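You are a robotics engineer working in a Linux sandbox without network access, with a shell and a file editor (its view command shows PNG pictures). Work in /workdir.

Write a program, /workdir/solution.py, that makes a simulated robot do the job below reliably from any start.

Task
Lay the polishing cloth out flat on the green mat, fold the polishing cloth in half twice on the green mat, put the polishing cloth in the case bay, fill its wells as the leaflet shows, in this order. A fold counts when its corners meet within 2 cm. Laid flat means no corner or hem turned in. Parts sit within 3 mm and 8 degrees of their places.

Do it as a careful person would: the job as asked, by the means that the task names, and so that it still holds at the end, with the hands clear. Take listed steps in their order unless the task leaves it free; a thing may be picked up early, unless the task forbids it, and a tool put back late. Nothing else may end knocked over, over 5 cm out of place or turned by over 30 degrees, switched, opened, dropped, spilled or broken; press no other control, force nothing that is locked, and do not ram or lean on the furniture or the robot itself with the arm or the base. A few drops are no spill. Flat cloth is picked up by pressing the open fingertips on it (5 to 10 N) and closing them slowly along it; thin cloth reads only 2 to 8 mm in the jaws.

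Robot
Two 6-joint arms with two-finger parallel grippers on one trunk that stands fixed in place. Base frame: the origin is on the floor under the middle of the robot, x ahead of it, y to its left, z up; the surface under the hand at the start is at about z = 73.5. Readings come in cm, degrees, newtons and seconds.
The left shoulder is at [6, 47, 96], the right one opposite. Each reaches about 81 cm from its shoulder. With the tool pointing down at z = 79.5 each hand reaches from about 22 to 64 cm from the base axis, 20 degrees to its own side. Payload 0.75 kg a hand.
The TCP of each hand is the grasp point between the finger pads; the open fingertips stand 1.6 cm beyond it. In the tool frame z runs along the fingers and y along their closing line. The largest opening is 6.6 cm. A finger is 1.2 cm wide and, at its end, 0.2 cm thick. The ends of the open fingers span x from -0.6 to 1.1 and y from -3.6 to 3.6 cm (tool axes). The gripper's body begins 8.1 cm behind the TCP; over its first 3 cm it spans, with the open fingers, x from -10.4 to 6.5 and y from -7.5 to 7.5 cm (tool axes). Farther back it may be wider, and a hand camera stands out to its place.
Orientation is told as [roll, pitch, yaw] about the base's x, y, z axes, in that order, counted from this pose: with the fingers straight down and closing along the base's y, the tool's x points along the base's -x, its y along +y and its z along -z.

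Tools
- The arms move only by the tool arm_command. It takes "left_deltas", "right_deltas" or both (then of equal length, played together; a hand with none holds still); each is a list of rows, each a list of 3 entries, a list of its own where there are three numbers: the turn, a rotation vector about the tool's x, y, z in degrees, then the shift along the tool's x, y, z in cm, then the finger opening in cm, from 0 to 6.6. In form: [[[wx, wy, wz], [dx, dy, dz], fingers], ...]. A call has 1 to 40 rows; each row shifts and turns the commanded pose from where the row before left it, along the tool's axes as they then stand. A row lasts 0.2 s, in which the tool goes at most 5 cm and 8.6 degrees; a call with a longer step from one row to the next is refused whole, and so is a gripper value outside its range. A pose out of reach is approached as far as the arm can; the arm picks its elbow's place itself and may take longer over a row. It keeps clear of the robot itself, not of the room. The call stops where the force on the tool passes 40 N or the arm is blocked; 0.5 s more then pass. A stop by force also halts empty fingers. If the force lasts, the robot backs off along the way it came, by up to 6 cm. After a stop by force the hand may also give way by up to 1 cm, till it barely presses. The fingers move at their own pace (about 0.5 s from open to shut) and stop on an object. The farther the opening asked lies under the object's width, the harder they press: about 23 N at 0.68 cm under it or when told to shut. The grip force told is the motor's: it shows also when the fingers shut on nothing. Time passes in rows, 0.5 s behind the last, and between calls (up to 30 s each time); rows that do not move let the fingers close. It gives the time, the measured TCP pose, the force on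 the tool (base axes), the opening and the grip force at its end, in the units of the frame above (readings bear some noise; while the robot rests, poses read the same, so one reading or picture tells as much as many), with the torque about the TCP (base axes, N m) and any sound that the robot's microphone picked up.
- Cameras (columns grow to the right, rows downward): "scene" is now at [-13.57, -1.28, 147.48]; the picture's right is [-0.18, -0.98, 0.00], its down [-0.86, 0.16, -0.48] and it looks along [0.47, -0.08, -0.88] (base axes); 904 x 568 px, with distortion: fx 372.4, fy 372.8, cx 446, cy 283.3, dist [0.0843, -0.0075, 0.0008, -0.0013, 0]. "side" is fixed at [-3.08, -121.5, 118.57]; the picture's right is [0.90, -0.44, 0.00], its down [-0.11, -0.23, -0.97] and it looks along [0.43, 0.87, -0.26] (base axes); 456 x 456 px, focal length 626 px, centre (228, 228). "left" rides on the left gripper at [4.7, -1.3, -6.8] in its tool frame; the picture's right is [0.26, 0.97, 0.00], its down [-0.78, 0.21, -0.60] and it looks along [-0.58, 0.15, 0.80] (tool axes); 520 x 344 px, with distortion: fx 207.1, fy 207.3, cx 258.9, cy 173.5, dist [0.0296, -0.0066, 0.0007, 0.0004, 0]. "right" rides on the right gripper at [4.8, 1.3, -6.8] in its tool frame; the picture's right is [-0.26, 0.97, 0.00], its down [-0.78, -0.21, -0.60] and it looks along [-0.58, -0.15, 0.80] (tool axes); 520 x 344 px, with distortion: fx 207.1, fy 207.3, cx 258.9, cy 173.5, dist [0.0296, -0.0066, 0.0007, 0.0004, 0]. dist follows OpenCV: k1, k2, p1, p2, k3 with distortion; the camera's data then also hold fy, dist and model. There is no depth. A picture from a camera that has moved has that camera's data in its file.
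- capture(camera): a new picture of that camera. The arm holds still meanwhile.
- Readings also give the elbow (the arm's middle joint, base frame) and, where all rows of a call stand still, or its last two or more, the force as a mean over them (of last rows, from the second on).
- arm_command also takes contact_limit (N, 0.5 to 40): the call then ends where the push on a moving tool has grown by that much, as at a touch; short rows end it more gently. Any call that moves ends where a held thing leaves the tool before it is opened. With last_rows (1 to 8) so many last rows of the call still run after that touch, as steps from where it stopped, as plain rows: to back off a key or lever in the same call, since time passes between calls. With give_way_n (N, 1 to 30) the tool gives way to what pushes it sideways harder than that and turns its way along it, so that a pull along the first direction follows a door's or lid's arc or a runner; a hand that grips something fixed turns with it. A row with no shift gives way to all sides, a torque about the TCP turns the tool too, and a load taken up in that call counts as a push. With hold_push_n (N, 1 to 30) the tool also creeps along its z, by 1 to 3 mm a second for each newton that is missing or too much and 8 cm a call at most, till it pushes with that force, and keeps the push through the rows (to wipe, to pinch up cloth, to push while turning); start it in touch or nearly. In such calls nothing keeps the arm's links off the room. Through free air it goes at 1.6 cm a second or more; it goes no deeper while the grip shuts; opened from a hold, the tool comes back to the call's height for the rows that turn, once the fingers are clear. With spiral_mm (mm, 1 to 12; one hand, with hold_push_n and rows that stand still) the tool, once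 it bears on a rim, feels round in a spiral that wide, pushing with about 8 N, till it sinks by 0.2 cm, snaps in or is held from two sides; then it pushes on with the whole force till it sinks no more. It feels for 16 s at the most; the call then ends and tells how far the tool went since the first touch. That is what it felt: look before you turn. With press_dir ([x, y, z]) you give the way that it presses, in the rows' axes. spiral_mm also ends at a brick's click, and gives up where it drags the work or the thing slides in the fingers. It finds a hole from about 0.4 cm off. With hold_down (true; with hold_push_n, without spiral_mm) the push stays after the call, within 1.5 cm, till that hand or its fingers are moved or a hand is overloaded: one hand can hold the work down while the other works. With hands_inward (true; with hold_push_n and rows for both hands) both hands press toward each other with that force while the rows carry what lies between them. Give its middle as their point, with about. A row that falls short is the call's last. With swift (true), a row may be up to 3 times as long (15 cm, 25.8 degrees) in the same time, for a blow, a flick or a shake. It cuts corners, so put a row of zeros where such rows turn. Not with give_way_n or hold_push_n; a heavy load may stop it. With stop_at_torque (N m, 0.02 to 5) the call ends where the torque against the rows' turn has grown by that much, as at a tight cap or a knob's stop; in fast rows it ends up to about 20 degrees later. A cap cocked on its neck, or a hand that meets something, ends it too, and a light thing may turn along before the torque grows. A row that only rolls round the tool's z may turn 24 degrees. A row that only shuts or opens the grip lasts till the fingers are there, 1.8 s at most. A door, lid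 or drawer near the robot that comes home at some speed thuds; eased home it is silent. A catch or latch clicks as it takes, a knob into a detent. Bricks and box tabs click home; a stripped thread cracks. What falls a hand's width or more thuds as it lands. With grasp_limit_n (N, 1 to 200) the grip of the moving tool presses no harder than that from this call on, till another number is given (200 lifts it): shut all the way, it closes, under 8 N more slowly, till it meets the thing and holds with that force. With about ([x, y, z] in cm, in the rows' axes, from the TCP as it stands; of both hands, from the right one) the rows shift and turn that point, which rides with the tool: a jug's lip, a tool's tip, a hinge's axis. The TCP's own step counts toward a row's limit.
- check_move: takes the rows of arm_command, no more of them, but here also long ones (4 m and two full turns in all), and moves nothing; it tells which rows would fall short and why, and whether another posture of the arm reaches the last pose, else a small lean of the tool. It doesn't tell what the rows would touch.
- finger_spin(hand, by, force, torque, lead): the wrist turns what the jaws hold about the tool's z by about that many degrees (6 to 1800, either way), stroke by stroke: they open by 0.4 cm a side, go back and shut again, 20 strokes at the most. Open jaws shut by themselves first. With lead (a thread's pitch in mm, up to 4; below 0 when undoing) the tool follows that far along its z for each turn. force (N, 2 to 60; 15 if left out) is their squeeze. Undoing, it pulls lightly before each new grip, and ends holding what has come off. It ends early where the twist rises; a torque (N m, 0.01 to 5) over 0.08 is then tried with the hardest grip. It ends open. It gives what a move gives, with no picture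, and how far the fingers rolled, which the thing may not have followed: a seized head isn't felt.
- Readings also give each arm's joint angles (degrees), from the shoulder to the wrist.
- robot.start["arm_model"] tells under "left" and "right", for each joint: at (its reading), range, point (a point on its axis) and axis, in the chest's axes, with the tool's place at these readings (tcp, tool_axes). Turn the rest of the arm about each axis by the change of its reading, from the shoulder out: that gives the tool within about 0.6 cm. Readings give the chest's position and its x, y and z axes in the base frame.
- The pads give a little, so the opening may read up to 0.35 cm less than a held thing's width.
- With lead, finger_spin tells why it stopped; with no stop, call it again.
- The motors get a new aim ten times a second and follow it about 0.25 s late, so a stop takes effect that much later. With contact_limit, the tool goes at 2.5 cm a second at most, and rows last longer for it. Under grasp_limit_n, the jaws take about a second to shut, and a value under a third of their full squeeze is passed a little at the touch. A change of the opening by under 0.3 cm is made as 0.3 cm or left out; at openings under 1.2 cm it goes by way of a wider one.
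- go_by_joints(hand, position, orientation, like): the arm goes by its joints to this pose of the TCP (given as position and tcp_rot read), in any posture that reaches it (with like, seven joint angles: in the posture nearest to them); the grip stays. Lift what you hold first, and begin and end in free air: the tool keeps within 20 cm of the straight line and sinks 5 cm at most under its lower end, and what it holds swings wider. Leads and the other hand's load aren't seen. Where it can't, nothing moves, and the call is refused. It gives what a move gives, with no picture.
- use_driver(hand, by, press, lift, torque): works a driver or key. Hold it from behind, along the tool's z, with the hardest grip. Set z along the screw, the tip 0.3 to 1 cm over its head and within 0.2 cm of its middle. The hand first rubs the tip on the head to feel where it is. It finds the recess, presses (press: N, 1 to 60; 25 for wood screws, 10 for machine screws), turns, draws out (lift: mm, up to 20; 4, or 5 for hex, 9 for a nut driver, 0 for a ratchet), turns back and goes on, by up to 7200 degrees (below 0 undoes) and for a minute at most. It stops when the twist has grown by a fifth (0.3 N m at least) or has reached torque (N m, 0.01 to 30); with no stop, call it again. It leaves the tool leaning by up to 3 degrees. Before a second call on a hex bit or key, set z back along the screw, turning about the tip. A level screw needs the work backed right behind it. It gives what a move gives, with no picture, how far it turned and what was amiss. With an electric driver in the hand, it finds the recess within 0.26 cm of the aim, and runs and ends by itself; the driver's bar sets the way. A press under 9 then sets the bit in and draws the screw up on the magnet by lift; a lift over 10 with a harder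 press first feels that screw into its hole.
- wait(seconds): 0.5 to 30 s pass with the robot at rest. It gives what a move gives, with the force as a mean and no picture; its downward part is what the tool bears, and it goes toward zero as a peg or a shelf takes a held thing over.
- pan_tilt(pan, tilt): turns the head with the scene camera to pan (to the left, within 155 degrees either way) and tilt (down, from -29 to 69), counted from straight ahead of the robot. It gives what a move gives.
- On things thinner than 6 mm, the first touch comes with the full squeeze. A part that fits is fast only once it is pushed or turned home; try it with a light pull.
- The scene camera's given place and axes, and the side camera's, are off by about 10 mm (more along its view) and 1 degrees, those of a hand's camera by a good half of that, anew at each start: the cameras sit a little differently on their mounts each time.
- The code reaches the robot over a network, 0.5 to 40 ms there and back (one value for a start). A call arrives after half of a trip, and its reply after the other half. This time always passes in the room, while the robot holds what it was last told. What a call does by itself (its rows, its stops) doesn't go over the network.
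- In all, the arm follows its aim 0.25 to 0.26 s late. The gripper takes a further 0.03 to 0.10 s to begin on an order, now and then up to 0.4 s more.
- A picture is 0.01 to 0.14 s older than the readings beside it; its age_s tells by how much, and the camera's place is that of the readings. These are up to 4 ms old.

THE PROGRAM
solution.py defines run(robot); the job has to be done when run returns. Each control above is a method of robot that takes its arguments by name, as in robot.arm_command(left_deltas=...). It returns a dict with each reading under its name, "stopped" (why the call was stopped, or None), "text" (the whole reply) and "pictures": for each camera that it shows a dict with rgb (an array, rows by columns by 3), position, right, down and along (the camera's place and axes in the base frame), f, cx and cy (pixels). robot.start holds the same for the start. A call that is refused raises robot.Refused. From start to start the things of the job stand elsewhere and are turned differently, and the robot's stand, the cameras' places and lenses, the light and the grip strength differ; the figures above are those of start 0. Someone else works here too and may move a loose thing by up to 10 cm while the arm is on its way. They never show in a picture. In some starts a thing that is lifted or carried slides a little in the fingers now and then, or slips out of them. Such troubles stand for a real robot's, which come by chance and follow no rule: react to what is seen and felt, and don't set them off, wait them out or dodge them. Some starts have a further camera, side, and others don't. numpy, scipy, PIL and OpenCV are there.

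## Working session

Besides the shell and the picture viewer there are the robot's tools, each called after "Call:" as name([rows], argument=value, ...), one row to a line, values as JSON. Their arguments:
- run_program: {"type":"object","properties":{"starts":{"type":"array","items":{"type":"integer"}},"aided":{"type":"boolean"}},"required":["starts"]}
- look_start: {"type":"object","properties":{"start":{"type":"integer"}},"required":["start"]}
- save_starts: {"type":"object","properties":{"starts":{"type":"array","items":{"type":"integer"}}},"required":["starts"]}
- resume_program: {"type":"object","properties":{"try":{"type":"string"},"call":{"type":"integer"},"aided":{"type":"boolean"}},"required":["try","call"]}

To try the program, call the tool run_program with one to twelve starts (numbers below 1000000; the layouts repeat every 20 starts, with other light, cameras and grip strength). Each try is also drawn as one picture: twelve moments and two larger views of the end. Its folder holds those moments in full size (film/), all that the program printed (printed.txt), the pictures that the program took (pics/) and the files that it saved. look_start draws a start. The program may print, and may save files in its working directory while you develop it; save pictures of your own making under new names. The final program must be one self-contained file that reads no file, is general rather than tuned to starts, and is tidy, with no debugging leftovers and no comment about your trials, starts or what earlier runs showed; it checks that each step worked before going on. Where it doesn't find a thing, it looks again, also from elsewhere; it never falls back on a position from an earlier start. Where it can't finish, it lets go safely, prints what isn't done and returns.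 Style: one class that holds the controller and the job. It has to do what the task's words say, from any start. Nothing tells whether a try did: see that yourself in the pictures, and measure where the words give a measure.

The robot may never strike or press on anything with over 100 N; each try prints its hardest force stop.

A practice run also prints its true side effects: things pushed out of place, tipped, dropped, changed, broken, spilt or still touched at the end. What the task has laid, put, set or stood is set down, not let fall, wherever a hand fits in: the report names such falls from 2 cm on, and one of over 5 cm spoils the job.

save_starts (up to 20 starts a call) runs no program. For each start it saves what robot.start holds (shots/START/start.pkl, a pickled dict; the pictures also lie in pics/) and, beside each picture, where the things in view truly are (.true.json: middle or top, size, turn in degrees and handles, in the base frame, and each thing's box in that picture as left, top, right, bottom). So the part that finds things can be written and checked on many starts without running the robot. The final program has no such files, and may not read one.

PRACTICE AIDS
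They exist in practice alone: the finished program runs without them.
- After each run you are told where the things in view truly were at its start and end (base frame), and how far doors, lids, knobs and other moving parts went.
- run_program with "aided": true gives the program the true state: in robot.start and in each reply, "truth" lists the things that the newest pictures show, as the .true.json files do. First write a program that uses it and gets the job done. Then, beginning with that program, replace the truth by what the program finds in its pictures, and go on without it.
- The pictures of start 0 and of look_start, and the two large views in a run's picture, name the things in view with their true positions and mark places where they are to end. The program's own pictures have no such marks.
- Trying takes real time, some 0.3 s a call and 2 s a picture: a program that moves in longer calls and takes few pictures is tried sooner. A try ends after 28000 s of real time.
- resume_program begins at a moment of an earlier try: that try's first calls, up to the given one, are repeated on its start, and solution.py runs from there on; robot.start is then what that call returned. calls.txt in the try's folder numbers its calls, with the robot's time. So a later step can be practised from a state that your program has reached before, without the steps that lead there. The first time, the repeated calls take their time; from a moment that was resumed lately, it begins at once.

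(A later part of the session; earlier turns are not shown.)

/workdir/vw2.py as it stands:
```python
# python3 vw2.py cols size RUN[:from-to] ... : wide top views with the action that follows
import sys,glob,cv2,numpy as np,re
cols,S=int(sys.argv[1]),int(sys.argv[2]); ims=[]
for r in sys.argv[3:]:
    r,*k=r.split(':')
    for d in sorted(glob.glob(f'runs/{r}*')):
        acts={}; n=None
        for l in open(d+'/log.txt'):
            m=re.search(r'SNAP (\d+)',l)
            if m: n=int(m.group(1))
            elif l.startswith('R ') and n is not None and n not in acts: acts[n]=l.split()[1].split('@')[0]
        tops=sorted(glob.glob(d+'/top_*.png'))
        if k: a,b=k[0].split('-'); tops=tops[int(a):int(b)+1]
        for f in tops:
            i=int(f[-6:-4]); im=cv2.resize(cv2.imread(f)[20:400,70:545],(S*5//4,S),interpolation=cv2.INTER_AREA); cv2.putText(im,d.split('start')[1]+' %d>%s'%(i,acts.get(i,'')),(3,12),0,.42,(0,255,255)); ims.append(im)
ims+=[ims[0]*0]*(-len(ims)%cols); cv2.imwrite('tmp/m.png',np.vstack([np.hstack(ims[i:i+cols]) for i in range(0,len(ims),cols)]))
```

```bash
cd /workdir && cat src/60_parts_sight.py src/70_parts.py
```

```text
    # ------------------------------------------ seeing the case and the parts

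    def colour_maps(self, camera):
        """For each colour of the parts and the case, how much each pixel has it; judged against the table's wood."""
        rgb = cv2.GaussianBlur(camera["rgb"], (0, 0), 0.6)
        red, blue = self.chroma(rgb)
        light = np.log(rgb[..., 1] + 4)
        wood = (abs(red - 0.08) < 0.08) & (abs(blue + 0.23) < 0.09) & (light > 4.4)
        for values, usual in ((red, 0.08), (blue, -0.23), (light, 5.0)):
            values -= np.median(values[wood]) if wood.sum() > 500 else usual
        lit, neutral = above(light, -2.2, 0.4), above(0.27, abs(red), 0.1)
        maps = {"red": above(red + blue, 0.4, 0.3) * above(red, 0.2, 0.15),
                "green": above(-red - blue, 0.35, 0.3) * above(0.15, blue, 0.1) * above(-red, 0.2, 0.15),
                "blue": above(blue - red, 0.6, 0.3) * above(blue, 0.2, 0.1),
                "yellow": above(-blue, 0.3, 0.3) * above(0.25, abs(red), 0.1) * above(light, -0.9, 0.3),
                "brown": above(red - blue, 0.09, 0.1) * above(-light, 0.2, 0.25) * above(0.3, abs(red), 0.1),
                "cool": above(blue - red, 0.15, 0.15) * above(blue, 0.08, 0.08) * lit,
                "dark": above(-light, 0.7, 0.5) * neutral * above(blue, -0.2, 0.1)}
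        maps["slate"] = np.maximum(maps["cool"] * neutral, maps["dark"])
        maps["grey"] = maps["cool"] * neutral * above(light, -0.4, 0.3)
        maps["plain"] = np.ones_like(light)
        if camera["name"] in HANDS:
            maps["plain"] -= self.behind_fingers(camera)
        return {colour: (values * maps["plain"]).astype(np.float32) for colour, values in maps.items()}

    def likeness(self, camera, maps, name, feet, axes):
        """How well a part with these feet and axes fits the picture: about 1 where it is, 0 elsewhere."""
        bands = [band for band in PARTS[name]["bands"] if band[3]]
        view = unit(camera["at"] - feet - axes * bands[-1][1] / 2)
        end_on = (view * axes).sum(-1)
        near = unit(view - axes * end_on[:, None] + 1e-6)
        frame = np.stack([near, np.cross(axes, near), axes * np.ones_like(near)], 1)
        side_on = np.sqrt(1 - end_on ** 2)
        total, weights = 0, 0

        def seen(colour, points):
            pixels = self.project(camera, feet[:, None] + np.array(points, float) @ frame)
            return self.sample(maps[colour], pixels).mean(1), self.sample(maps["plain"], pixels).mean(1)

        def ring(radius, z, angles):
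            return [toward(angle) * radius + UP * z for angle in angles]

        for low, high, radius, colour in bands:
            heights = low + (high - low) * vec(0.2, 0.5, 0.8)
            patches = [([p for z in heights for p in ring(radius, z, (-55, -15, 15, 55))],
                        [p for z in heights for p in ring(radius + 0.35, z, (-90, 90))], (high - low) * side_on)]
            if high == bands[-1][1]:
                patches.append((ring(radius - 0.2, high, range(0, 360, 30)) + ring(radius / 2, high, range(0, 360, 90)),
                                ring(radius + 0.35, high, range(90, 271, 20)), 1.6 * radius * np.maximum(end_on, 0)))
            if low == 0:
                patches.append((ring(radius, 0.25, (-45, -15, 15, 45)), ring(radius + 0.4, -0.1, (-45, -15, 15, 45)), 0.6))
            for inside, outside, size in patches:
                (match, shown), (spill, _) = seen(colour, inside), seen(colour, outside)
                weight = size * (2 if high == bands[-1][1] else 1)
                total, weights = total + weight * (match - spill * shown), weights + weight * (0.3 + 0.7 * shown)
        return total / weights

    def search_part(self, camera, maps, name, feet, axis=UP):
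        """The likeliest of these feet, refined, and its likeness."""
        for step in (0.25, 0.06, None):
            scores = self.likeness(camera, maps, name, feet, axis)
            foot = feet[scores > scores.max() - 0.01].mean(0) if step is None else feet[scores.argmax()]
            if step:
                feet = foot + grid(5 * step, 5 * step, step)
        return foot, scores.max()

    def in_case(self, x, y, z=CASE_Z):
        return at_height(self.case + self.case_axes @ vec(x, y, 0), z)

    def search_case(self, camera, maps, centres, yaws):
        """The likeliest of these places of the case by its grey block of wells: (likeness, centre, yaw)."""
        wells = np.array([part["well"] for part in PARTS.values()])
        block = vec(0, -9.8, 0) + grid(9.45, 4.65, 1.55)
        block = block[(norm(block[:, None, :2] - wells[:, :2]) - wells[:, 2]).min(1) > 0.35]
        around = vec(0, -9.8, 0) + grid(10.8, 6, 1.2)
        around = around[(around[:, 0] > 10.5) | (abs(around[:, 1] + 9.8) > 5.5)]
        holes = np.array([vec(x, y, 0) + toward(angle) * radius / 2 for x, y, radius in wells for angle in (0, 120, 240)])
        options = []
        for yaw in yaws:
            grey = [self.sample(maps["grey"], self.project(camera, centres[:, None] + points @ turn(UP * yaw).T)).mean(1)
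                    for points in (block, around, holes)]
            scores = grey[0] - 0.7 * grey[1] - 0.5 * grey[2]
            options.append((scores.max(), centres[scores > scores.max() - 0.005].mean(0), yaw))
        return max(options, key=lambda option: option[0])

    def case_edges(self, camera, focus=None):
        """The rims of the empty wells and of their block; the well of the part named as focus counts most."""
        def grey(colours):
            red, blue = self.chroma(colours)
            return (abs(red) < 0.16) & (blue > -0.1) & (blue < 0.25) & (colours[..., 1] > 50)

        def hole(inside, outside):
            return 1.0 * (grey(outside) & (outside[..., 1] > 1.2 * inside[..., 1]) & (abs(self.chroma(inside)[0]) < 0.25))

        def near_side(inside, outside):
            return 1.0 * (grey(inside) & grey(outside) & (inside[..., 1] > 1.12 * outside[..., 1] + 4))

        def far_side(inside, outside):
            return 1.0 * (grey(inside) & (inside[..., 1] > 80) & ((inside[..., 1] > 1.2 * outside[..., 1])
                          | (self.chroma(inside)[1] - self.chroma(outside)[1] > 0.12)))

        def rim(inside, outside):
            return 1.0 * ((outside[..., 1] > 1.5 * inside[..., 1]) & (self.chroma(outside)[1] < -0.1))

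        edges = []
        for name in (name for name in PARTS if name not in self.seated):
            x, y, radius = PARTS[name]["well"]
            out = np.array([toward(angle) for angle in range(0, 360, 3 if name == focus else 12)])
            edges.append((self.in_case(x, y, FLOOR_Z + WELL_DEPTH) + out * radius, np.cross(UP, out), out, hole))
        for start, end, count in (((10, -15), (10, -4.6), 14), ((10, -4.6), (-10, -4.6), 22), ((-10, -4.6), (-10, -15), 14),
                                  ((-10, -15), (10, -15), 22), ((10, -4.6), (10, 15), 14)):
            strength, z = (rim, CASE_Z + 0.2) if end[1] > 0 else (far_side, CASE_Z)
            start, end = self.in_case(*start, z), self.in_case(*end, z)
            if (camera["at"] - start) @ unit(np.cross(end - start, UP)) > 1:
                strength = near_side
            along = np.tile(end - start, (count, 1))
            edges.append((start + along * np.linspace(0.04, 0.96, count)[:, None], along, np.cross(along, UP), strength))
        return edges

    def covered(self, camera, places):
        """The pixels that the fingers and the parts at {name: (foot, axis)} cover."""
        covered = self.behind_fingers(camera) if camera["name"] in HANDS else np.zeros(camera["rgb"].shape[:2], np.uint8)
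        for name, (foot, axis) in places.items():
            across = unit(np.cross(axis, vec(1, 0.1, 0.2)))
            ring = np.array([turn(axis * angle) @ across for angle in range(0, 360, 30)])
            for low, high, radius, _ in PARTS[name]["bands"]:
                points = np.concatenate([foot + axis * z + ring * (radius + 0.08) for z in (low, high)])
                if name in self.seated:
                    points[:, 2] = np.maximum(points[:, 2], CASE_Z)
                if ((points - camera["at"]) @ camera["axes"][:, 2]).min() > 1:
                    pixels = np.clip(self.project(camera, points), -999, 1999).astype(np.int32)
                    cv2.fillConvexPoly(covered, cv2.convexHull(pixels), 1)
        return covered

    def seat(self, name):
        """Where a part's foot stands in its well."""
        return self.in_case(*PARTS[name]["well"][:2], FLOOR_Z)

    def seats(self):
        return {name: (self.seat(name), UP) for name in self.seated}

    def fit_to_case(self, camera, widths, spread, held=None):
        """The change that puts the camera right by the case's edges, and how many points on them show."""
        places = self.seats()
        if held:
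            point, axes = self.pose_behind(camera)
            places[held] = (point + axes @ self.held[0], axes @ self.held[1])
        plain = 1 - self.covered(camera, places)
        change, seen = self.fit_camera(dict(camera, rgb=camera["rgb"] * plain[..., None]),
                                       self.case_edges(camera, held), widths, spread)
        return change, seen.sum()

    def find_case(self, camera, maps, centres, yaws):
        """Look for the case at these places; False if it does not show."""
        likeness, centre, yaw = self.search_case(camera, maps, centres, yaws)
        if likeness < 0.3:
            return False
        self.case, self.case_axes = centre, turn(UP * yaw)
        change, seen = self.fit_to_case(camera, (5, 3, 2), vec(3, 3, 0, 0, 0, 3))
        if seen >= 30:
            back = turn(-UP * change[5])
            self.case = at_height(camera["at"] + back @ (centre - camera["at"] - change[:3]), CASE_Z)
            self.case_axes = back @ self.case_axes
        self.trace("case %.2f seen %d %s yaw %.1f" % (likeness, seen, self.case - self.mat, rotvec(self.case_axes)[2]), [])
        return True

    def survey(self):
        """Find the case and the parts that stand on the table; False if the case does not show."""
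        self.park()
        camera = self.look("scene")
        maps = self.colour_maps(camera)
        if not self.find_case(camera, maps, self.on_mat(5, -38, CASE_Z) + grid(14, 16, 0.8), range(-40, 41, 5)):
            return False
        feet = self.on_mat(-2, -34, TABLE_Z) + grid(22, 32, 0.5)
        feet = feet[(np.abs((feet - self.case) @ self.case_axes)[:, :2] > vec(10.5, 15.5)).any(1)]
        self.places = self.seats()
        for name in (name for name in PARTS if name not in self.seated):
            plain = 1 - self.covered(camera, self.places)
            foot, likeness = self.search_part(camera, {colour: m * plain for colour, m in maps.items()}, name, feet)
            self.trace("%s %.2f %s" % (name, likeness, foot - self.mat), [])
            if likeness > 0.4:
                self.places[name] = (foot, UP)
        return True

    def fit_held(self, camera, name):
        """Find how the part sits between the fingers, from the edges of its rings; False if they do not show."""
        view = dict(camera, at=self.mount["right"][0], axes=self.mount["right"][1])
        rgb = cv2.GaussianBlur(camera["rgb"], (0, 0), 1)
        level = cv2.GaussianBlur(rgb, (0, 0), 5).mean(-1, keepdims=True) + 12
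        gx, gy = (cv2.Sobel(rgb, -1, *order, scale=1 / 8) / level for order in ((1, 0), (0, 1)))
        slopes = np.stack([(gy * gy).mean(-1), -2 * (gx * gy).mean(-1), (gx * gx).mean(-1)], -1)
        foot, axis = self.held
        near = unit(np.cross(axis, np.cross(view["at"] - foot, axis)))
        frame = np.stack([near, np.cross(axis, near), axis])
        arcs = [(z, radius, angle) for z, radius, half in PARTS[name]["rings"]
                for angle in np.linspace(-half, half, 20)]
        weights = np.array([2.0 if z == 0 or half == 180 else 1 for z, _, half in PARTS[name]["rings"]]).repeat(20)
        points = foot + np.array([toward(angle) * radius + UP * z for z, radius, angle in arcs]) @ frame
        along = np.array([toward(angle + 90) for _, _, angle in arcs]) @ frame
        u, v = unit(self.project(view, points + along * 1e-2) - self.project(view, points)).T
        change = np.zeros(4)
        for halves, counts in (((1.2, 0, 1.6, 24), (25, 1, 17, 17)), ((0.15, 0.1, 0.3, 3), (7, 5, 7, 7)),
                               ((0.05, 0.04, 0.1, 1), (5, 5, 5, 5))):
            steps = np.meshgrid(*(np.linspace(-half, half, count) for half, count in zip(halves, counts)))
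            changes = change + np.stack(steps, -1).reshape(-1, 4)
            moved = points @ turn(changes[:, 3:] * vec(0, -1, 0)) + changes[:, None, :3]
            pixels = self.project(view, moved)
            slope = np.sqrt(np.abs((self.sample(slopes, pixels) * np.stack([u * u, u * v, v * v], -1)).sum(-1)))
            slope[:, :20] *= above(pixels[:, 30, 1] - pixels[:, 10, 1], 4, 2)[:, None]  # the ring over it may hide the foot
            scores = slope / (slope + 0.05) @ weights / weights.sum()
            best = (scores - 0.02 * np.minimum(norm(changes / vec(0.5, 0.2, 0.5, 2.5)), 8)).argmax()
            change = changes[best]
        self.trace("held %.2f change %s" % (scores[best], change), [])
        if scores[best] > 0.42:
            tilt = turn(vec(0, change[3], 0))
            self.held = (tilt @ foot + change[:3], tilt @ axis)
        return scores[best] > 0.42

    def place_by_case(self):
        """Look at the case with the right hand to learn that arm's error there; False if it does not show."""
        for x, y, z in ((-13, -8, 90), (-15, -3, 93), (-11, -13, 88)):
            point = self.in_case(x, y, z)
            axes = self.leaning("right", point, 0)
            if axes is not None:
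                self.approach({"right": (point, axes)}, None)
                if self.look_at_case((18, 9, 4, 2), (1, 1, 0.6, 1.5, 1.5, 2)):
                    return True
        return False

    def look_at_case(self, widths, spread, held=None):
        """Learn the right arm's error anew from the case in its hand's picture; False if too little of it shows."""
        camera = self.look("right")
        if held:
            self.fit_held(camera, held)
        change, seen = self.fit_to_case(camera, widths, vec(*spread), held)
        self.trace("case seen %d change %s" % (seen, change), [])
        self.last_camera = self.moved(camera, change)
        if seen >= 25:
            self.note_arm_error("right", camera["read"], self.pose_behind(self.moved(camera, change)))
        return seen >= 25

    # ------------------------------------------------------ filling the wells

    @staticmethod
    def tips_on(name, foot, axes):
        """Where the fingertips are when a tool with these axes holds a part that stands at foot."""
        return foot + UP * (PARTS[name]["grip"] + 0.8 * -axes[2, 2]) + axes[:, 2] * 0.8

    @staticmethod
    def width_of(name):
        return 2 * max(radius for _, _, radius, _ in PARTS[name]["bands"])

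    def grasp_axes(self, name, foot, lean, spare):
        """The tool's axes, with this lean, that hold the part at foot best clear of the others; or None."""
        options = []
        for change in range(-100, 101, 10):
            axes = tool_axes(self.bearing("right", foot) + change, lean)
            tips = self.tips_on(name, foot, axes)
            if all(self.reaches("right", tips + UP * z, axes) for z in (-1, 4)):
                room = self.clearance(tips, axes, self.width_of(name) + spare, [name])
                options.append((min(room, spare / 2) - abs(change) / 100, axes))
        return max(options, key=lambda option: option[0])[1] if options else None

    def part_from_hand(self, name, reach):
        """Place a part anew by the right hand's picture; False if it is not within reach of where it was."""
        camera = self.look("right")
        foot, likeness = self.search_part(camera, self.colour_maps(camera), name,
                                          self.places[name][0] + grid(reach, reach, 0.3))
        self.trace("%s seen %.2f moved %s" % (name, likeness, foot - self.places[name][0]), [])
        if likeness > 0.4:
            self.places[name] = (foot, UP)
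        return likeness > 0.4

    def take_part(self, name):
        """Grip a standing part with the lean that its well needs, and lift it; False if it is not held."""
        hand, part = "right", PARTS[name]
        lean = next((lean for lean in range(0, 46, 3) if self.grasp_axes(name, self.seat(name) + UP, lean, 1) is not None), None)
        axes = None if lean is None else self.grasp_axes(name, self.places[name][0], lean, 2)
        if axes is None:
            return False
        over = part["bands"][-1][1] - part["grip"] + 1.6
        opening = self.width_of(name) + 2

        def tips(height):
            return self.tips_on(name, self.places[name][0], axes) + UP * height

        self.approach({hand: (at_height(tips(0), TRAVEL_Z - 2), axes)}, OPEN)
        if not self.part_from_hand(name, 4):
            return False
        self.move(hand, tips(over + 0.8), axes, opening)
        self.steer({hand: (tips(over), axes)})
        if not self.part_from_hand(name, 1.5):
            return False
        for height in np.r_[np.arange(over - 0.5, 0.3, -1.1), 0.2, 0]:
            self.steer({hand: (tips(height), axes)})
        self.trace("at part, off %s" % (self.pose(hand)[0] - tips(0)), [hand])
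        self.grip({hand: [0, 0, 0]})
        point, turned = self.pose(hand)
        foot, upright = turned.T @ (self.places[name][0] - point), turned.T @ UP
        upright = unit(upright * vec(1, 0, 1))
        self.held = (foot * vec(1, 0, 1), upright)
        self.move(hand, at_height(self.aim(hand)[0], TRAVEL_Z - 3 + part["grip"]), step=2.5)
        self.trace("lifted", [hand])
        del self.places[name]
        self.lean = lean
        return self.holds_part(name)

    def holds_part(self, name):
        if self.reading["right_opening"] < self.width_of(name) * 0.6:
            self.held = None
        return self.held is not None

    def held_place(self):
        point, axes = self.pose("right")
        return point + axes @ self.held[0], axes @ self.held[1]

    def holding_pose(self, foot, axes):
        """The hand's pose, near these axes, that holds the part upright with its foot there."""
        axis = axes @ self.held[1]
        axes = turn(unit(np.cross(axis, UP)) * np.degrees(np.arccos(np.clip(axis[2], -1, 1)))) @ axes
        return foot - axes @ self.held[0], axes

    def hold_over(self, seat, heights, axes):
        for height in heights:
            self.steer({"right": self.holding_pose(seat + UP * (WELL_DEPTH + height), axes)})

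    def lower_into(self, seat):
        """Lower the held part into its well till it meets something; gives how high over its seat it then is.

        The joints stick and slip under small corrections but repeat a whole stroke well, so the stroke
        is rehearsed over the well till it ends at its middle, and only then carried through.
        """
        hand, mark = "right", seat + UP * (WELL_DEPTH + 0.55)
        end, axes = self.aim(hand)
        end = end + mark - self.held_place()[0]
        out = self.bearing(hand, seat)
        aside = UP * 2.4 - toward(out) * 0.9 + toward(out + 90) * 1.1

        def stroke(depth):
            self.play(self.route([{hand: (point, axes, None)} for point in
                                  (end + UP * 2, end + aside, end + aside, end + UP * 1.6, end - UP * depth)], 0.55))

        log = []
        for count in range(6):
            stroke(0)
            miss = self.held_place()[0] - mark
            log.append("%s F%.0f" % (miss.round(2), self.reading["right_ft_force"][2]))
            end = end - miss * (1 if count < 2 else 0.6)
            if norm(miss[:2]) < 0.08 and count:
                break
        free, end = self.reading[hand + "_ft_force"][2], end - toward(out) * 0.14  # the wrist trails outward
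        stroke(1.1)
        for count in range(11):
            miss, push = self.held_place()[0] - seat, self.reading[hand + "_ft_force"][2] - free
            log.append("%s F%.0f" % (miss.round(2), self.reading["right_ft_force"][2]))
            on_rim = miss[2] > WELL_DEPTH - 0.45
            if count > 4 if on_rim else push > 7:
                break
            shift = UP * np.clip((push - 4) / 12, -0.3, 0.3) - unit(at_height(miss, 0)) * 0.25 if on_rim else -UP * 0.4
            self.move(hand, self.aim(hand)[0] + shift)
        self.trace("lowered " + " ".join(log), [])
        return self.held_place()[0][2] - seat[2]

    def insert_part(self, name):
        """Stand the held part in its well and let go; False if it is lost or does not go in."""
        hand = "right"
        for attempt in range(6):
            seat = self.seat(name)
            axes = self.grasp_axes(name, seat + UP, self.lean, 1.2)
            if attempt % 3 == 0:
                point = at_height(self.holding_pose(seat, axes)[0], TRAVEL_Z - 3 + PARTS[name]["grip"]) - toward(yaw_of(axes)) * 2
                self.approach({hand: (point, self.leaning(hand, point, yaw_of(axes), self.lean))}, 0)
                if not self.holds_part(name):
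                    return False
                self.look_at_case((16, 8, 3, 2), (1, 1, 0.5, 1.2, 1.2, 1.5), name)
                self.debug(name, "high")
            self.move(hand, *self.holding_pose(seat + UP * (WELL_DEPTH + 6), axes), step=2)
            self.hold_over(seat, (5, 4.5), axes)
            self.look_at_case((7, 3, 2), (0.5, 0.5, 0.15, 0.3, 0.3, 0.7), name)
            self.hold_over(seat, (3.3, 2.4), axes)
            self.look_at_case((3, 2), (0.2, 0.2, 0, 0, 0, 0.3), name)
            self.debug(name, "low")
            if not self.holds_part(name):
                return False
            if self.lower_into(seat) < 0.8:
                break
        else:
            return False
        self.release_part()
        return True

    def release_part(self):
        hand = "right"
        self.grip({hand: [self.reading[hand + "_opening"] + 1.3] * 2})
        self.held = None
        start, turned = self.pose(hand)
        for height in (0.5, 1.5, 3, 5):
            self.steer({hand: (start + UP * height, turned)})
        self.move(hand, self.aim(hand)[0] + UP * 4)
```

```bash
cd /workdir && cat dev.py && cat tmp/exp_c.py && cat tmp/ed.py && cat tmp/t9.py
```

```text
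import glob,sys,time,pickle
_src=''.join(open(f).read() for f in sorted(glob.glob('/workdir/src/[0-9]*.py')))
exec(compile(_src,'/workdir/tmp/all.py','exec'))
try: open('/workdir/tmp/all.py','w').write(_src)
except OSError: pass
np.set_printoptions(precision=2,suppress=True,linewidth=200)
def rpy(R): return Rotation.from_matrix(R@TOOL_DOWN).as_euler('xyz',degrees=True)
import builtins
def print(*a,**k):
    with open('log.txt','a') as f: builtins.print(*a,**k,file=f)
class Spy:
    """Robot wrapper that keeps the truth and prints stops."""
    def __init__(s,robot):
        s.r=robot; s.start=robot.start; s.Refused=robot.Refused; s.truth=robot.start.get('truth'); s.n=0; s.clock=0
    def __getattr__(s,name):
        def call(**kw):
            r=getattr(s.r,name)(**kw); s.n+=1; s.clock=r.get('clock',s.clock)
            if name=='capture' and 'truth' in r: s.truth=r['truth']
            if r.get('stopped'): print(f'  [{s.n}] STOP',r['stopped'][:160])
            if name=='arm_command':
                for l in r['text'].split('\n'):
                    if not l.startswith(('left_','right_','clock','chest','head','left joints allow','right joints allow','truth','stops so far')) and not r.get('stopped') and l.strip(): print(f'  [{s.n}] TEXT',l[:250])
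            return r
        return call
class Dev(Job):
    def __init__(s,robot):
        super().__init__(Spy(robot)); s.k=0
    def thing(s,name):
        for t in s.robot.truth or []:
            if t['name']==name: return t
    def show(s,h,tag=''):
        r=s.reading; p,R=s.pose(h); a,B=s.aim(h)
        print(f"[{s.robot.n}] {tag} t={r['clock']} {h} aim {a} {rpy(B).round()} off {p-a} F {r[h+'_ft_force']} op {r[h+'_opening']} gf {r[h+'_grip_force']}")
    def offset(s):
        t=s.thing('green mat'); return s.mat-np.array(t['top']) if t else np.zeros(3)
    def corners(s):
        t=s.thing('polishing cloth'); return t and np.array(t['own_corners'])+s.offset()
    def topview(s,cam,x0=-26,x1=24,y0=-44,y1=46,res=0.125,z=73.8):
        X=np.stack(np.meshgrid(np.arange(x1,x0,-res)+s.mat[0],np.arange(y1,y0,-res)+s.mat[1],[z],indexing='ij'),-1)[:,:,0]
        im=np.clip(s.sample(cam['rgb'],s.project(cam,X)),0,255).astype(np.uint8)[...,::-1].copy()
        return im,lambda p:(int((s.mat[1]+y1-p[1])/res),int((s.mat[0]+x1-p[0])/res))
    def snap(s,tag,cam=None,marks=()):
        cam=cam or s.look('scene'); im,px=s.topview(cam); c=s.corners(); t=s.thing('polishing cloth')
        if c is not None:
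            for i,p in enumerate(c): cv2.circle(im,px(p),2,(255,0,0),-1); cv2.putText(im,str(i),px(p),0,.5,(255,255,255))
            print(f'[{s.robot.n}] SNAP {s.k} {tag} t={s.robot.clock}',(c-s.mat).round(1).tolist(),'top',t['top_z'],'open',t['lies_open'])
        for p,d in marks: cv2.circle(im,px(p),5,(0,255,255) if d<1.2 else (0,0,255),1)
        cv2.putText(im,f'{s.k} {tag}',(3,16),0,.6,(0,255,255),2); cv2.imwrite(f'top_{s.k:02d}.png',im)
        pickle.dump((tag,dict(cam,rgb=np.clip(cam['rgb'],0,255).astype(np.uint8)),s.mat,s.mat_axes,c,t),open(f'snap_{s.k:02d}.pkl','wb')); s.k+=1
        pickle.dump(({k:v for k,v in s.__dict__.items() if k!='robot' and not callable(v)},s.robot.n,s.robot.truth),open(f'state_{s.k-1:02d}.pkl','wb'))
        return cam
    @classmethod
    def restore(cls,robot,folder,k):
        s=cls.__new__(cls); d,n,t=pickle.load(open(f'/workdir/runs/{folder}/state_{k:02d}.pkl','rb')); s.__dict__.update(dict(dict(places={},seated=[],case=None,case_axes=np.eye(3),held=None,lean=0,lowest_at=None,true_corner=False),**d)); s.robot=Spy(robot); s.robot.n=n; s.robot.truth=t
        for h in HANDS:
            if norm(s.pose(h)[0]-s.aim(h)[0])>3: s.command[h]=s.read_tcp(h)
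        return s
    def setup(s):
        s.park(); assert s.calibrate_head()
        for h in HANDS: assert s.calibrate_arm(h); print(h,s.mount[h][0]-s.told_mount[h][0],[e for _,e in s.arm_errors[h]])
        print('mat',s.mat,rotvec(s.mat_axes),'offset',s.offset(),'head',s.head_error,s.gains)
    def side(s,tag):
        try: cv2.imwrite(f'side_{tag}.png',np.asarray(s.robot.capture(camera='side')['pictures']['side']['rgb'])[...,::-1])
        except Exception as e: pass
    def trace(s,tag,hands):
        r=s.reading
        print(f"[{s.robot.n}] {tag} t={r['clock']}",*[f"| {h[0]} at {(s.pose(h)[0]-s.mat).round(1)} lag {(s.aim(h)[0]-s.pose(h)[0]).round(1)} yaw {yaw_of(s.pose(h)[1]):.0f} lean {np.degrees(np.arccos(-s.pose(h)[1][2,2])):.0f} F {r[h+'_ft_force']} op {r[h+'_opening']} gf {r[h+'_grip_force']}" for h in hands])
        if tag in ('hang',): s.side(f'{s.robot.n:03d}')
    def see_cloth(s):
        s.park(); cam=s.look('scene'); look=s.look; park=s.park
        s.look=lambda n:cam; s.park=lambda:None
        try: r=super().see_cloth()
        finally: del s.look, s.park
        s.snap('see',cam,[(k['tip'],s.corner_doubt(k)) for k in r['corners']] if r else ())
        if r: print('    area %.0f sides %.1f %.1f over %.1f'%(r['area'],*r['sides'],s.overhang(r)),*[f"| {(k['tip']-s.mat)[:2].round(1)} y{k['yaw']:.0f} a{k['angle']:.0f} b{k['blunt']:.1f} r{k['runs'][0]:.0f},{k['runs'][1]:.0f} d{s.corner_doubt(k):.1f}" for k in r['corners'][:4]])
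        return r
    def shot(s,h,tag,centre=None,half=55,zoom=3):
        """Upright close-up from a hand's camera, saved as cu_NN.png."""
        cam=s.look(h); c=s.project(cam,s.pose(h)[0] if centre is None else centre)
        im=cv2.getRectSubPix(np.clip(255*(cam['rgb']/255)**0.7,0,255).astype(np.uint8),(2*half,2*half),tuple(np.clip(c,0,519).astype(float)))[::-1,::-1,::-1]
        im=cv2.resize(im,(250,250),interpolation=cv2.INTER_CUBIC); cv2.putText(im,tag,(3,14),0,.45,(0,255,255))
        cv2.imwrite(f'cu_{len(glob.glob("cu_*.png")):02d}.png',im)
    def look_away(s):
        s.park(); s.robot.pan_tilt(pan=150,tilt=-20)
def variant():
    import os
    n=len(glob.glob('/workdir/tmp/var_*')); open(f'/workdir/tmp/var_{n}','w').close(); return n
def near(cs,p): return min(cs,key=lambda k:norm((k['tip']-p)[:2]))
def view(s,name,tag,centre,half=14):
    """Crop of half cm round a point from any camera, saved as a close-up."""
    cam=s.camera_of(s.robot.capture(camera=name)['pictures'][name]) if name=='side' else s.look(name)
    c=s.project(cam,centre); n=int(cam['lens'][0,0]*half/((centre-cam['at'])@cam['axes'][:,2]))
    im=cv2.getRectSubPix(np.clip(255*(cam['rgb']/255)**0.8,0,255).astype(np.uint8),(2*n,2*n),tuple(c.astype(float)))[...,::-1]
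    if name in HANDS: im=im[::-1,::-1]
    im=cv2.resize(im,(250,250),interpolation=cv2.INTER_CUBIC); cv2.putText(im,tag,(3,14),0,.45,(0,255,255))
    cv2.imwrite(f'cu_{len(glob.glob("cu_*.png")):02d}.png',im)
def spread(s):
    c=s.corners(); print('SPREAD 3d %.2f 2d %.2f'%(norm(c[:,None]-c[None]).max(),norm((c[:,None]-c[None])[...,:2]).max()))
def truth(s):
    s.robot.capture(camera='scene'); return s.corners()
def save_pic(s,cam,tag):
    pickle.dump((dict(cam,rgb=np.clip(cam['rgb'],0,255).astype(np.uint8)),s.mat,s.mat_axes,s.corners(),s.reading[cam['name']+'_opening'] if cam['name'] in HANDS else 0),open(f'pic_{tag}.pkl','wb'))
def _debug(s,name,tag):
    cam=s.last_camera; im=np.clip(255*(cam['rgb']/255)**0.8,0,255).astype(np.uint8)[...,::-1].copy(); im=cv2.resize(im,None,fx=2,fy=2,interpolation=cv2.INTER_CUBIC)
    dot=lambda P,c:[cv2.circle(im,tuple((q*2+.5).round().astype(int).tolist()),0,c,-1) for q in np.clip(s.project(cam,P),-9,999)]
    for e in s.case_edges(cam): dot(e[0],(0,255,255))
    p,R=s.pose_behind(cam); f,a=p+R@s.held[0],R@s.held[1]; ring=np.array([turn(a*t)@unit(np.cross(a,vec(1,0,0))) for t in range(0,360,10)])
    for z,r,_ in PARTS[name]['rings']: dot(f+a*z+ring*r,(255,0,255))
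    im=im[::-1,::-1][190:,330:730].copy(); cv2.putText(im,name+' '+tag,(3,14),0,.5,(0,255,255)); cv2.imwrite(f'cu_{len(glob.glob("cu_*.png")):02d}.png',im)
    pickle.dump((name,tag,dict(cam,rgb=np.clip(cam['rgb'],0,255).astype(np.uint8)),{k:v for k,v in s.__dict__.items() if k not in('robot','last_camera') and not callable(v)}),open(f'dbg_{len(glob.glob("dbg_*.pkl")):02d}.pkl','wb'))
Dev.debug=_debug
def parts_truth(s):
    s.robot.capture(camera='scene'); c=s.thing('optics care case')
    print('case',c and (c['centre'],c['yaw']),*[(t['name'][:7],(np.array(t['centre'])-(c['centre'] if c else 0))[:2].round(1).tolist(),t['foot_top_z'][0],t['tilt']) for t in s.robot.truth if t['name'] in ('lens spray','dust blower','swab tube','dusting brush','grease pot','colour filter')])
def jac(s,h):
    m=s.robot.start['arm_model'][h]; q=np.array(s.reading[h+'_joint angles'])-m['at']; R=np.eye(3); t=np.zeros(3); cols=[]; p=s.read_tcp(h)[0]-s.robot.start['chest position']
    for i in range(7):
        a=R@np.array(m['axis'][i],float); o=R@np.array(m['point'][i],float)+t
        if i!=2: cols.append(np.r_[np.cross(a,p-o)*np.pi/180,a])
        D=turn(a*q[i]); R=D@R; t=D@(t-o)+o
    return np.array(cols).T
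_play=Job.play
def play(s,rows,**o):
    r=_play(s,rows,**o)
    if getattr(s,'jlog',None) is not None:
        h='right'; p,R=s.read_tcp(h); c,C=s.command[h]; J=jac(s,h)
        s.jlog.append((s.robot.n,np.array(s.reading[h+'_joint angles'])[[0,1,3,4,5,6]],np.linalg.solve(J,np.r_[c-p,rotvec(C@R.T)]),J,p,R,s.reading[h+'_ft_force']))
    return r
Dev.play=play
import os
START=int(os.getcwd().split('start')[-1]) if 'start' in os.getcwd() else int(os.environ.get('START',0))
def report(s,tag,sight):
    c=s.corners(); c=c[np.argsort([heading(p-c.mean(0))%360 for p in c])]
    print('R',tag,'a%.0f'%sight['area'],'lnrf',norm(np.roll(c,-1,0)-c).round(1),'diag',norm(c[:2]-c[2:]).round(1),'z',(c[:,2]-MAT_Z).round(1),'top %.1f'%(s.thing('polishing cloth')['top_z']-MAT_Z),'over %.1f'%s.overhang(sight),'#%d'%(s.k-1))
def hems(s,tag=''):
    c=s.corners(); c=c[np.argsort([wrap(heading(p-c.mean(0))+45) for p in c])]
    print('HEMS',tag,'near right far left',norm(np.roll(c,-1,0)-c).round(1),'z',(c[:,2]-MAT_Z).round(1),'x',(c[:,0]-s.mat[0]).round(1))
def strip_report(s,sight):
    c=s.corners(); c=c[np.argsort(c[:,1])]; out=[]
    for pair in (c[2:],c[:2]):
        lo,hi=pair[np.argsort(pair[:,2])]; out.append((hi-lo).round(1))
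    print('R fold1 top-lower left',out[0],'right',out[1],'hem',(c.mean(0)-s.mat).round(1),'sides',np.round(sight['sides'],1),'#%d'%(s.k-1))
def square_report(s,across):
    c=s.corners(); d=(c-c.mean(0))@turn(UP*across)
    print('R square along',d[:,0].round(1),'out',d[:,1].round(1),'z',(c[:,2]-MAT_Z).round(1),'SPREAD %.2f'%norm(c[:,None]-c[None]).max(),'#%d'%(s.k-1))
import sys; sys.path.insert(0,'/workdir')
from dev import *
from dev import print
import traceback
class X(Dev):
    LIMIT=300
    across=0
    def see_cloth(s):
        if s.robot.clock>s.LIMIT and len(s.done)<1: raise RuntimeError('time')
        s.sight=super().see_cloth(); return s.sight
    def is_flat(s,sight,lenience=0):
        r=super().is_flat(sight,lenience)
        if r: report(s,'flat %s'%r,sight)
        return r
    def trace(s,tag,hands):
        super().trace(tag,hands)
        if tag.startswith('hang '): s.span=tag.split()[1]
    def draw_out(s,sight): print('R draw'); return super().draw_out(sight)
    def unfold(s,sight): print('R unfold'); return super().unfold(sight)
    def lay_out(s,c,way): s.span='-'; r=super().lay_out(c,way); print('R',('AB'[int(r>0)] if r else 'AB'[int(way>0)]+'-fail')+'@%.0f%s/%s'%(s.robot.clock,'(b)' if r and r!=way else '',s.span)); return r
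    def pull_corners(s,sight): print('R pull'); return super().pull_corners(sight)
    def attempt(s,step,sight):
        res=[]; r=super().attempt(lambda x:res.append(step(x)),sight); n=step.__name__
        print('R',n,res[0],r and 'a%.0f %s w%.1f'%(r['area'],np.round(r['sides'],1),r['waves']),'t=%.0f'%s.robot.clock)
        if s.corners() is None: return r
        if n=='fold_once' and r: strip_report(s,r)
        if n=='fold_again' and res[0]: square_report(s,s.across)
        return r
    def cloth_in_bay(s):
        r=super().cloth_in_bay(); s.snap('bay'); s.bay(r); return r
    def bay(s,r):
        c=s.corners(); b=s.in_case(*BAY[:2])
        if c is not None: print('R bay',r,((c-b)@s.case_axes)[:,:2].mean(0).round(1),'z',(c[:,2]-FLOOR_Z).round(1),'SPREAD %.2f'%norm(c[:,None]-c[None]).max())
    def fill_well(s,name):
        s.LIMIT=1e9; t=s.robot.clock; r=super().fill_well(name); s.park(); cam=s.snap(name)
        c=s.thing('optics care case'); ts=[t for t in s.robot.truth if t['name']==(name if 'filter' not in name else 'colour filter')]
        tt=min(ts,key=lambda t:norm((np.array(t['centre'])+s.offset()-s.seat(name))[:2])) if ts else None
        print('R part',name,r,'%.0fs'%(s.robot.clock-t),'true foot',tt and (tt['foot_top_z'][0],tt['tilt']))
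        return r
class Y(X):
    def do_cloth(s):
        s.done=[]; sight=s.lay_flat()
        s.done,s.fold_heading=[STEPS[0]],-90
        sight=s.attempt(s.fold_once,sight)
        if s.is_strip(sight): sight=s.attempt(s.fold_again,sight)
        if sight['area']<300:
            s.attempt(s.stow_cloth,sight); s.cloth_in_bay()
            p=s.in_case(0,2,FLOOR_Z+16); s.approach({'right':(p,s.leaning('right',p,60))},OPEN); save_pic(s,s.look('right'),'bay')
        return False
def run(robot):
    s=Dev(robot); s.__class__=Y
    try: s.work()
    except Exception: print(traceback.format_exc())
    finally: s.held=None; s.look_away()
def sub(p,a,b,n=1):
    p={'H':'src/00_head.py','A':'src/10_arms.py','C':'src/20_cams.py','CS':'src/30_cloth_sight.py','CH':'src/40_cloth_hand.py','FL':'src/45_flat.py','FO':'src/50_fold.py','S':'src/60_parts_sight.py','P':'src/70_parts.py','J':'src/90_job.py'}.get(p,p)
    t=open(p).read(); assert t.count(a)==n,(p,a,t.count(a)); open(p,'w').write(t.replace(a,b))
def put(p,name,text):
    """Replace the method name (with its decorator) by text."""
    import re
    p={'H':'src/00_head.py','A':'src/10_arms.py','C':'src/20_cams.py','CS':'src/30_cloth_sight.py','CH':'src/40_cloth_hand.py','FL':'src/45_flat.py','FO':'src/50_fold.py','S':'src/60_parts_sight.py','P':'src/70_parts.py','J':'src/90_job.py'}.get(p,p)
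    t=open(p).read(); m=re.search(r'(    @staticmethod\n)?    def %s\(.*?(?=\n\n    (?:def |@|# -)|\Z)'%name,t,re.S); assert m,name
    new=t[:m.start()]+text.strip('\n')+t[m.end():] if text.strip() else t[:m.start()].rstrip('\n')+t[m.end():]
    open(p,'w').write(new.rstrip('\n')+'\n')
import sys,glob,re,cv2,numpy as np
ims=[]
for r in sys.argv[1:]:
    d=f'runs/{r}'; L=open(d+'/log.txt').read().split('\n')
    i=next(i for i,l in enumerate(L) if re.search(r'hem .* fold .* width',l)); n=int(L[i][1:].split(']')[0])
    far=[l for l in L[:i] if re.search(r'\] far (left|right)',l)][-1].split()[2]
    sp=next((l.split('SPREAD')[1][:5] for l in L[i:] if 'SPREAD' in l),'')
    fs=sorted(glob.glob(d+'/pics/*.png'),key=lambda f:int(f.split('/')[-1].split('_')[0])); fs=[f for f in fs if not f.split('/')[-1].startswith('000')]
    caps=[int(re.match(r'\d+',l).group()) for l in open(d+'/calls.txt') if 'capture' in l]
    k=sum(c<=n for c in caps)
    for f in fs[k-2:k]:
        im=cv2.imread(f)[::-1,::-1][130:344,150:370].astype(np.float32); g=im.mean(2); m=np.median(g[im[...,2]>1.5*im[...,0]])
        im=np.clip(im/m*125,0,255).astype(np.uint8); im=cv2.resize(im,None,fx=1.18,fy=1.18,interpolation=cv2.INTER_CUBIC); cv2.putText(im,d[-3:]+sp+' '+f.split('_')[-1][0],(3,14),0,.5,(0,255,255)); ims.append(im)
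cols=6; ims+=[ims[0]*0]*(-len(ims)%cols); cv2.imwrite('tmp/m.png',np.vstack([np.hstack(ims[i:i+cols]) for i in range(0,len(ims),cols)]))
```

```bash
cd /workdir && cat rs.sh && ./rs.sh 104 700 && ls runs | awk -F_ '{print $1}' | uniq -c | tail -32 | tr '\n' ' '
```

```text
#!/bin/bash
for d in runs/$1*; do echo "== ${d#runs/} L$((${d##*start}%20))"; grep -E '^R |Error' $d/log.txt | sed 's/^R //; s/  */ /g; s/\[ /[/g; s/ diag [^z]*z/ z/; s/top-lower //; s/ lnrf.* top / top /; s/ t=/@/; s/draw 1.1/draw/' | cut -c1-${2:-130} | awk '/^(draw|pull|A[-@]|B[-@]|fold_once|unfold|flat)/{printf "%s; ",$0; next}{print}'; echo "stops: force $(grep -c 'STOP.*force' $d/log.txt) left $(grep -c 'STOP.*left the' $d/log.txt) short $(grep -c 'short by' $d/log.txt)"; done
== 104_start540 L0
draw; A@96/30.6; pull; flat True a873 top 0.5 over -0.6 #3; fold_once True a445 [15.1 30.5] w0.5@162; fold1 left [0. 0.3 0.4] right [0.3 -0.3 0.6] hem [-3.3 0.5 0.3] sides [15.1 30.5] #4
fold_again True a227 [15.4 15.4] w1.4@212
square along [0.2 -0.5 0.5 -0.2] out [0.5 -0.1 -0.9 0.6] z [0.5 0.3 0.1 0.7] SPREAD 1.81 #5
stow_cloth True None@247
bay True [4. 6.7] z [0.7 0.4 0.1 0.9] SPREAD 1.30
stops: force 0 left 0 short 0
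== 104_start541 L1
draw; A@95/28.2; pull; pull; pull; B@230/29.5; B@274/27.9; B-fail@307/28.4;  if s.robot.clock>s.LIMIT and len(s.done)<1: raise RuntimeError('time')
RuntimeError: time
stops: force 0 left 1 short 0
== 104_start542 L2
draw; A@106/29.0; pull; flat True a863 top 1.4 over -0.5 #3; fold_once True a445 [15.3 30.3] w0.5@171; fold1 left [0. 0.5 0.6] right [0.3 -0.5 0.2] hem [-0.5 -2. 0.3] sides [15.3 30.3] #4
fold_again True a231 [15.5 15.8] w1.2@223
square along [0.5 -0.5 -0.1 0. ] out [0.6 -0.3 -0.9 0.6] z [0.4 0.2 0.1 1. ] SPREAD 1.69 #5
stow_cloth True None@260
bay True [3.9 7.3] z [0.5 0.3 0.1 0.9] SPREAD 0.96
stops: force 0 left 0 short 0
== 104_start544 L4
draw; A@97/28.2; pull; flat True a869 top 1.2 over -1.0 #3; fold_once True a442 [15.2 30.3] w0.6@167; fold1 left [0. 0.3 0.1] right [0.1 -0.2 0.8] hem [-3.7 3.2 0.3] sides [15.2 30.3] #4
fold_again True a229 [15.8 16.7] w3.5@224
square along [0.9 -0.6 -0.1 -0.2] out [0.7 -0.3 -1.3 0.8] z [0.2 0.1 0.1 0.3] SPREAD 2.28 #5
stow_cloth True None@258
bay True [4.7 8.2] z [0.4 0.2 0.1 0.6] SPREAD 1.81
stops: force 0 left 0 short 0
== 104_start546 L6
draw; A@100/43.0; draw; A@183/30.5; flat True a875 top 2.1 over -0.6 #4; fold_once True a433 [14.7 30.5] w0.7@222; fold1 left [-0.6 0.5 0. ] right [0.3 0.3 0.4] hem [0.2 -0.3 0.3] sides [14.7 30.5] #5
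fold_again True a228 [15.2 16.1] w2.7@278
square along [-1.8 -0.1 1.2 0.7] out [0. 0.6 0. -0.7] z [0.6 0.6 0.2 0.1] SPREAD 3.03 #6
stow_cloth True None@338
bay True [4.9 7.2] z [0.2 0.9 0.5 0.1] SPREAD 5.69
stops: force 1 left 1 short 0
== 104_start547 L7
draw; A@92/28.2; pull; pull; flat True a872 top 0.6 over -1.0 #4; fold_once True a445 [15.3 30.2] w0.5@185; fold1 left [0.2 0.2 0.3] right [1.5 -1.6 0.6] hem [-2.7 -1.7 0.3] sides [15.3 30.2] #5
fold_again False a406 [15.4 29.3] w6.5@244
stops: force 0 left 1 short 0
== 104_start548 L8
draw; A@89/28.0; pull; pull; pull; flat True a865 top 1.4 over -0.6 #5; fold_once True a445 [15.3 30.3] w0.6@208; fold1 left [0. 0.3 0.4] right [0. -0.2 0.9] hem [-1.7 2.4 0.4] sides [15.3 30.3] #6
fold_again True a241 [16. 16.9] w1.8@262
square along [1.4 -1.8 -0.7 1.2] out [-0.9 1.8 0.8 -1.6] z [0.3 0.3 0.1 0.4] SPREAD 4.54 #7
stow_cloth True None@319
bay True [8.4 6.3] z [2. 0.3 0.1 1.4] SPREAD 5.22
stops: force 0 left 0 short 0
== 104_start550 L10
draw; A@96/29.4; pull; flat True a879 top 0.4 over -1.5 #3; fold_once True a445 [15.2 30.3] w0.6@167; fold1 left [-0.1 0.6 0.3] right [0.2 -0.2 0.6] hem [-0.8 -0.9 0.3] sides [15.2 30.3] #4
fold_again True a274 [16.1 22.9] w10.4@233
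square along [-3.1 -6.7 2.3 7.5] out [0.2 -2.2 2.6 -0.6] z [1.8 0.2 0.8 0.2] SPREAD 14.28 #5
stow_cloth True None@266
bay True [-0.2 9. ] z [0.3 2.4 0.7 0.1] SPREAD 13.52
stops: force 0 left 1 short 0
== 104_start552 L12
draw; A@99/28.3; pull; flat True a875 top 1.2 over -0.6 #3; fold_once True a447 [15.2 30.4] w0.5@170; fold1 left [0.1 0.3 0.7] right [0.2 -0.3 0.5] hem [-3.4 -1.6 0.4] sides [15.2 30.4] #4
fold_again True a233 [15.4 15.8] w1.0@223
square along [0.3 -0.1 -0. -0.2] out [0.2 -0.3 -0.4 0.4] z [0.4 0.2 0.1 1.1] SPREAD 1.26 #5
stow_cloth True None@257
bay True [5. 6.9] z [0.4 0.3 0.1 1. ] SPREAD 0.95
stops: force 1 left 0 short 0
== 104_start553 L13
draw; A@96/28.4; pull; pull; flat True a859 top 0.8 over -2.4 #4; fold_once True a439 [15.1 30.3] w0.6@209; fold1 left [0. 0.6 0.1] right [0. -0.1 0.6] hem [-3.5 -3. 0.3] sides [15.1 30.3] #5
fold_again True a257 [17.3 20. ] w7.6@260
square along [-2.7 -10.7 6.6 6.9] out [0.2 -1.5 0.4 0.9] z [0.1 0.1 0.1 0.3] SPREAD 17.74 #6
stow_cloth True None@297
bay False [1. 9.3] z [1.8 2.7 0.4 0.6] SPREAD 16.60
stops: force 0 left 1 short 0
== 104_start555 L15
draw; A@96/27.7; pull; B@196/26.0; pull; pull; pull; B@334/26.2;  if s.robot.clock>s.LIMIT and len(s.done)<1: raise RuntimeError('time')
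RuntimeError: time
stops: force 1 left 0 short 0
== 104_start556 L16
draw; A@91/28.0; pull; pull; B@194/29.8; pull; pull; pull; A@310/26.1;  if s.robot.clock>s.LIMIT and len(s.done)<1: raise RuntimeError('time')
RuntimeError: time
stops: force 2 left 0 short 0
      1 073       1 074       1 075       1 076       6 077       8 078       6 079       8 080       8 081       1 082       1 083       1 084       1 085       1 086       1 087       1 088       1 089       1 090       1 091       1 092      12 093       1 094      12 095      12 096       1 097       1 098       1 099       1 100       1 101      12 102      12 103      12 104 
```

```bash
cd /workdir && python3 vw2.py 7 176 104_start541 104_start555 104_start556
```

```text
(no output)
```

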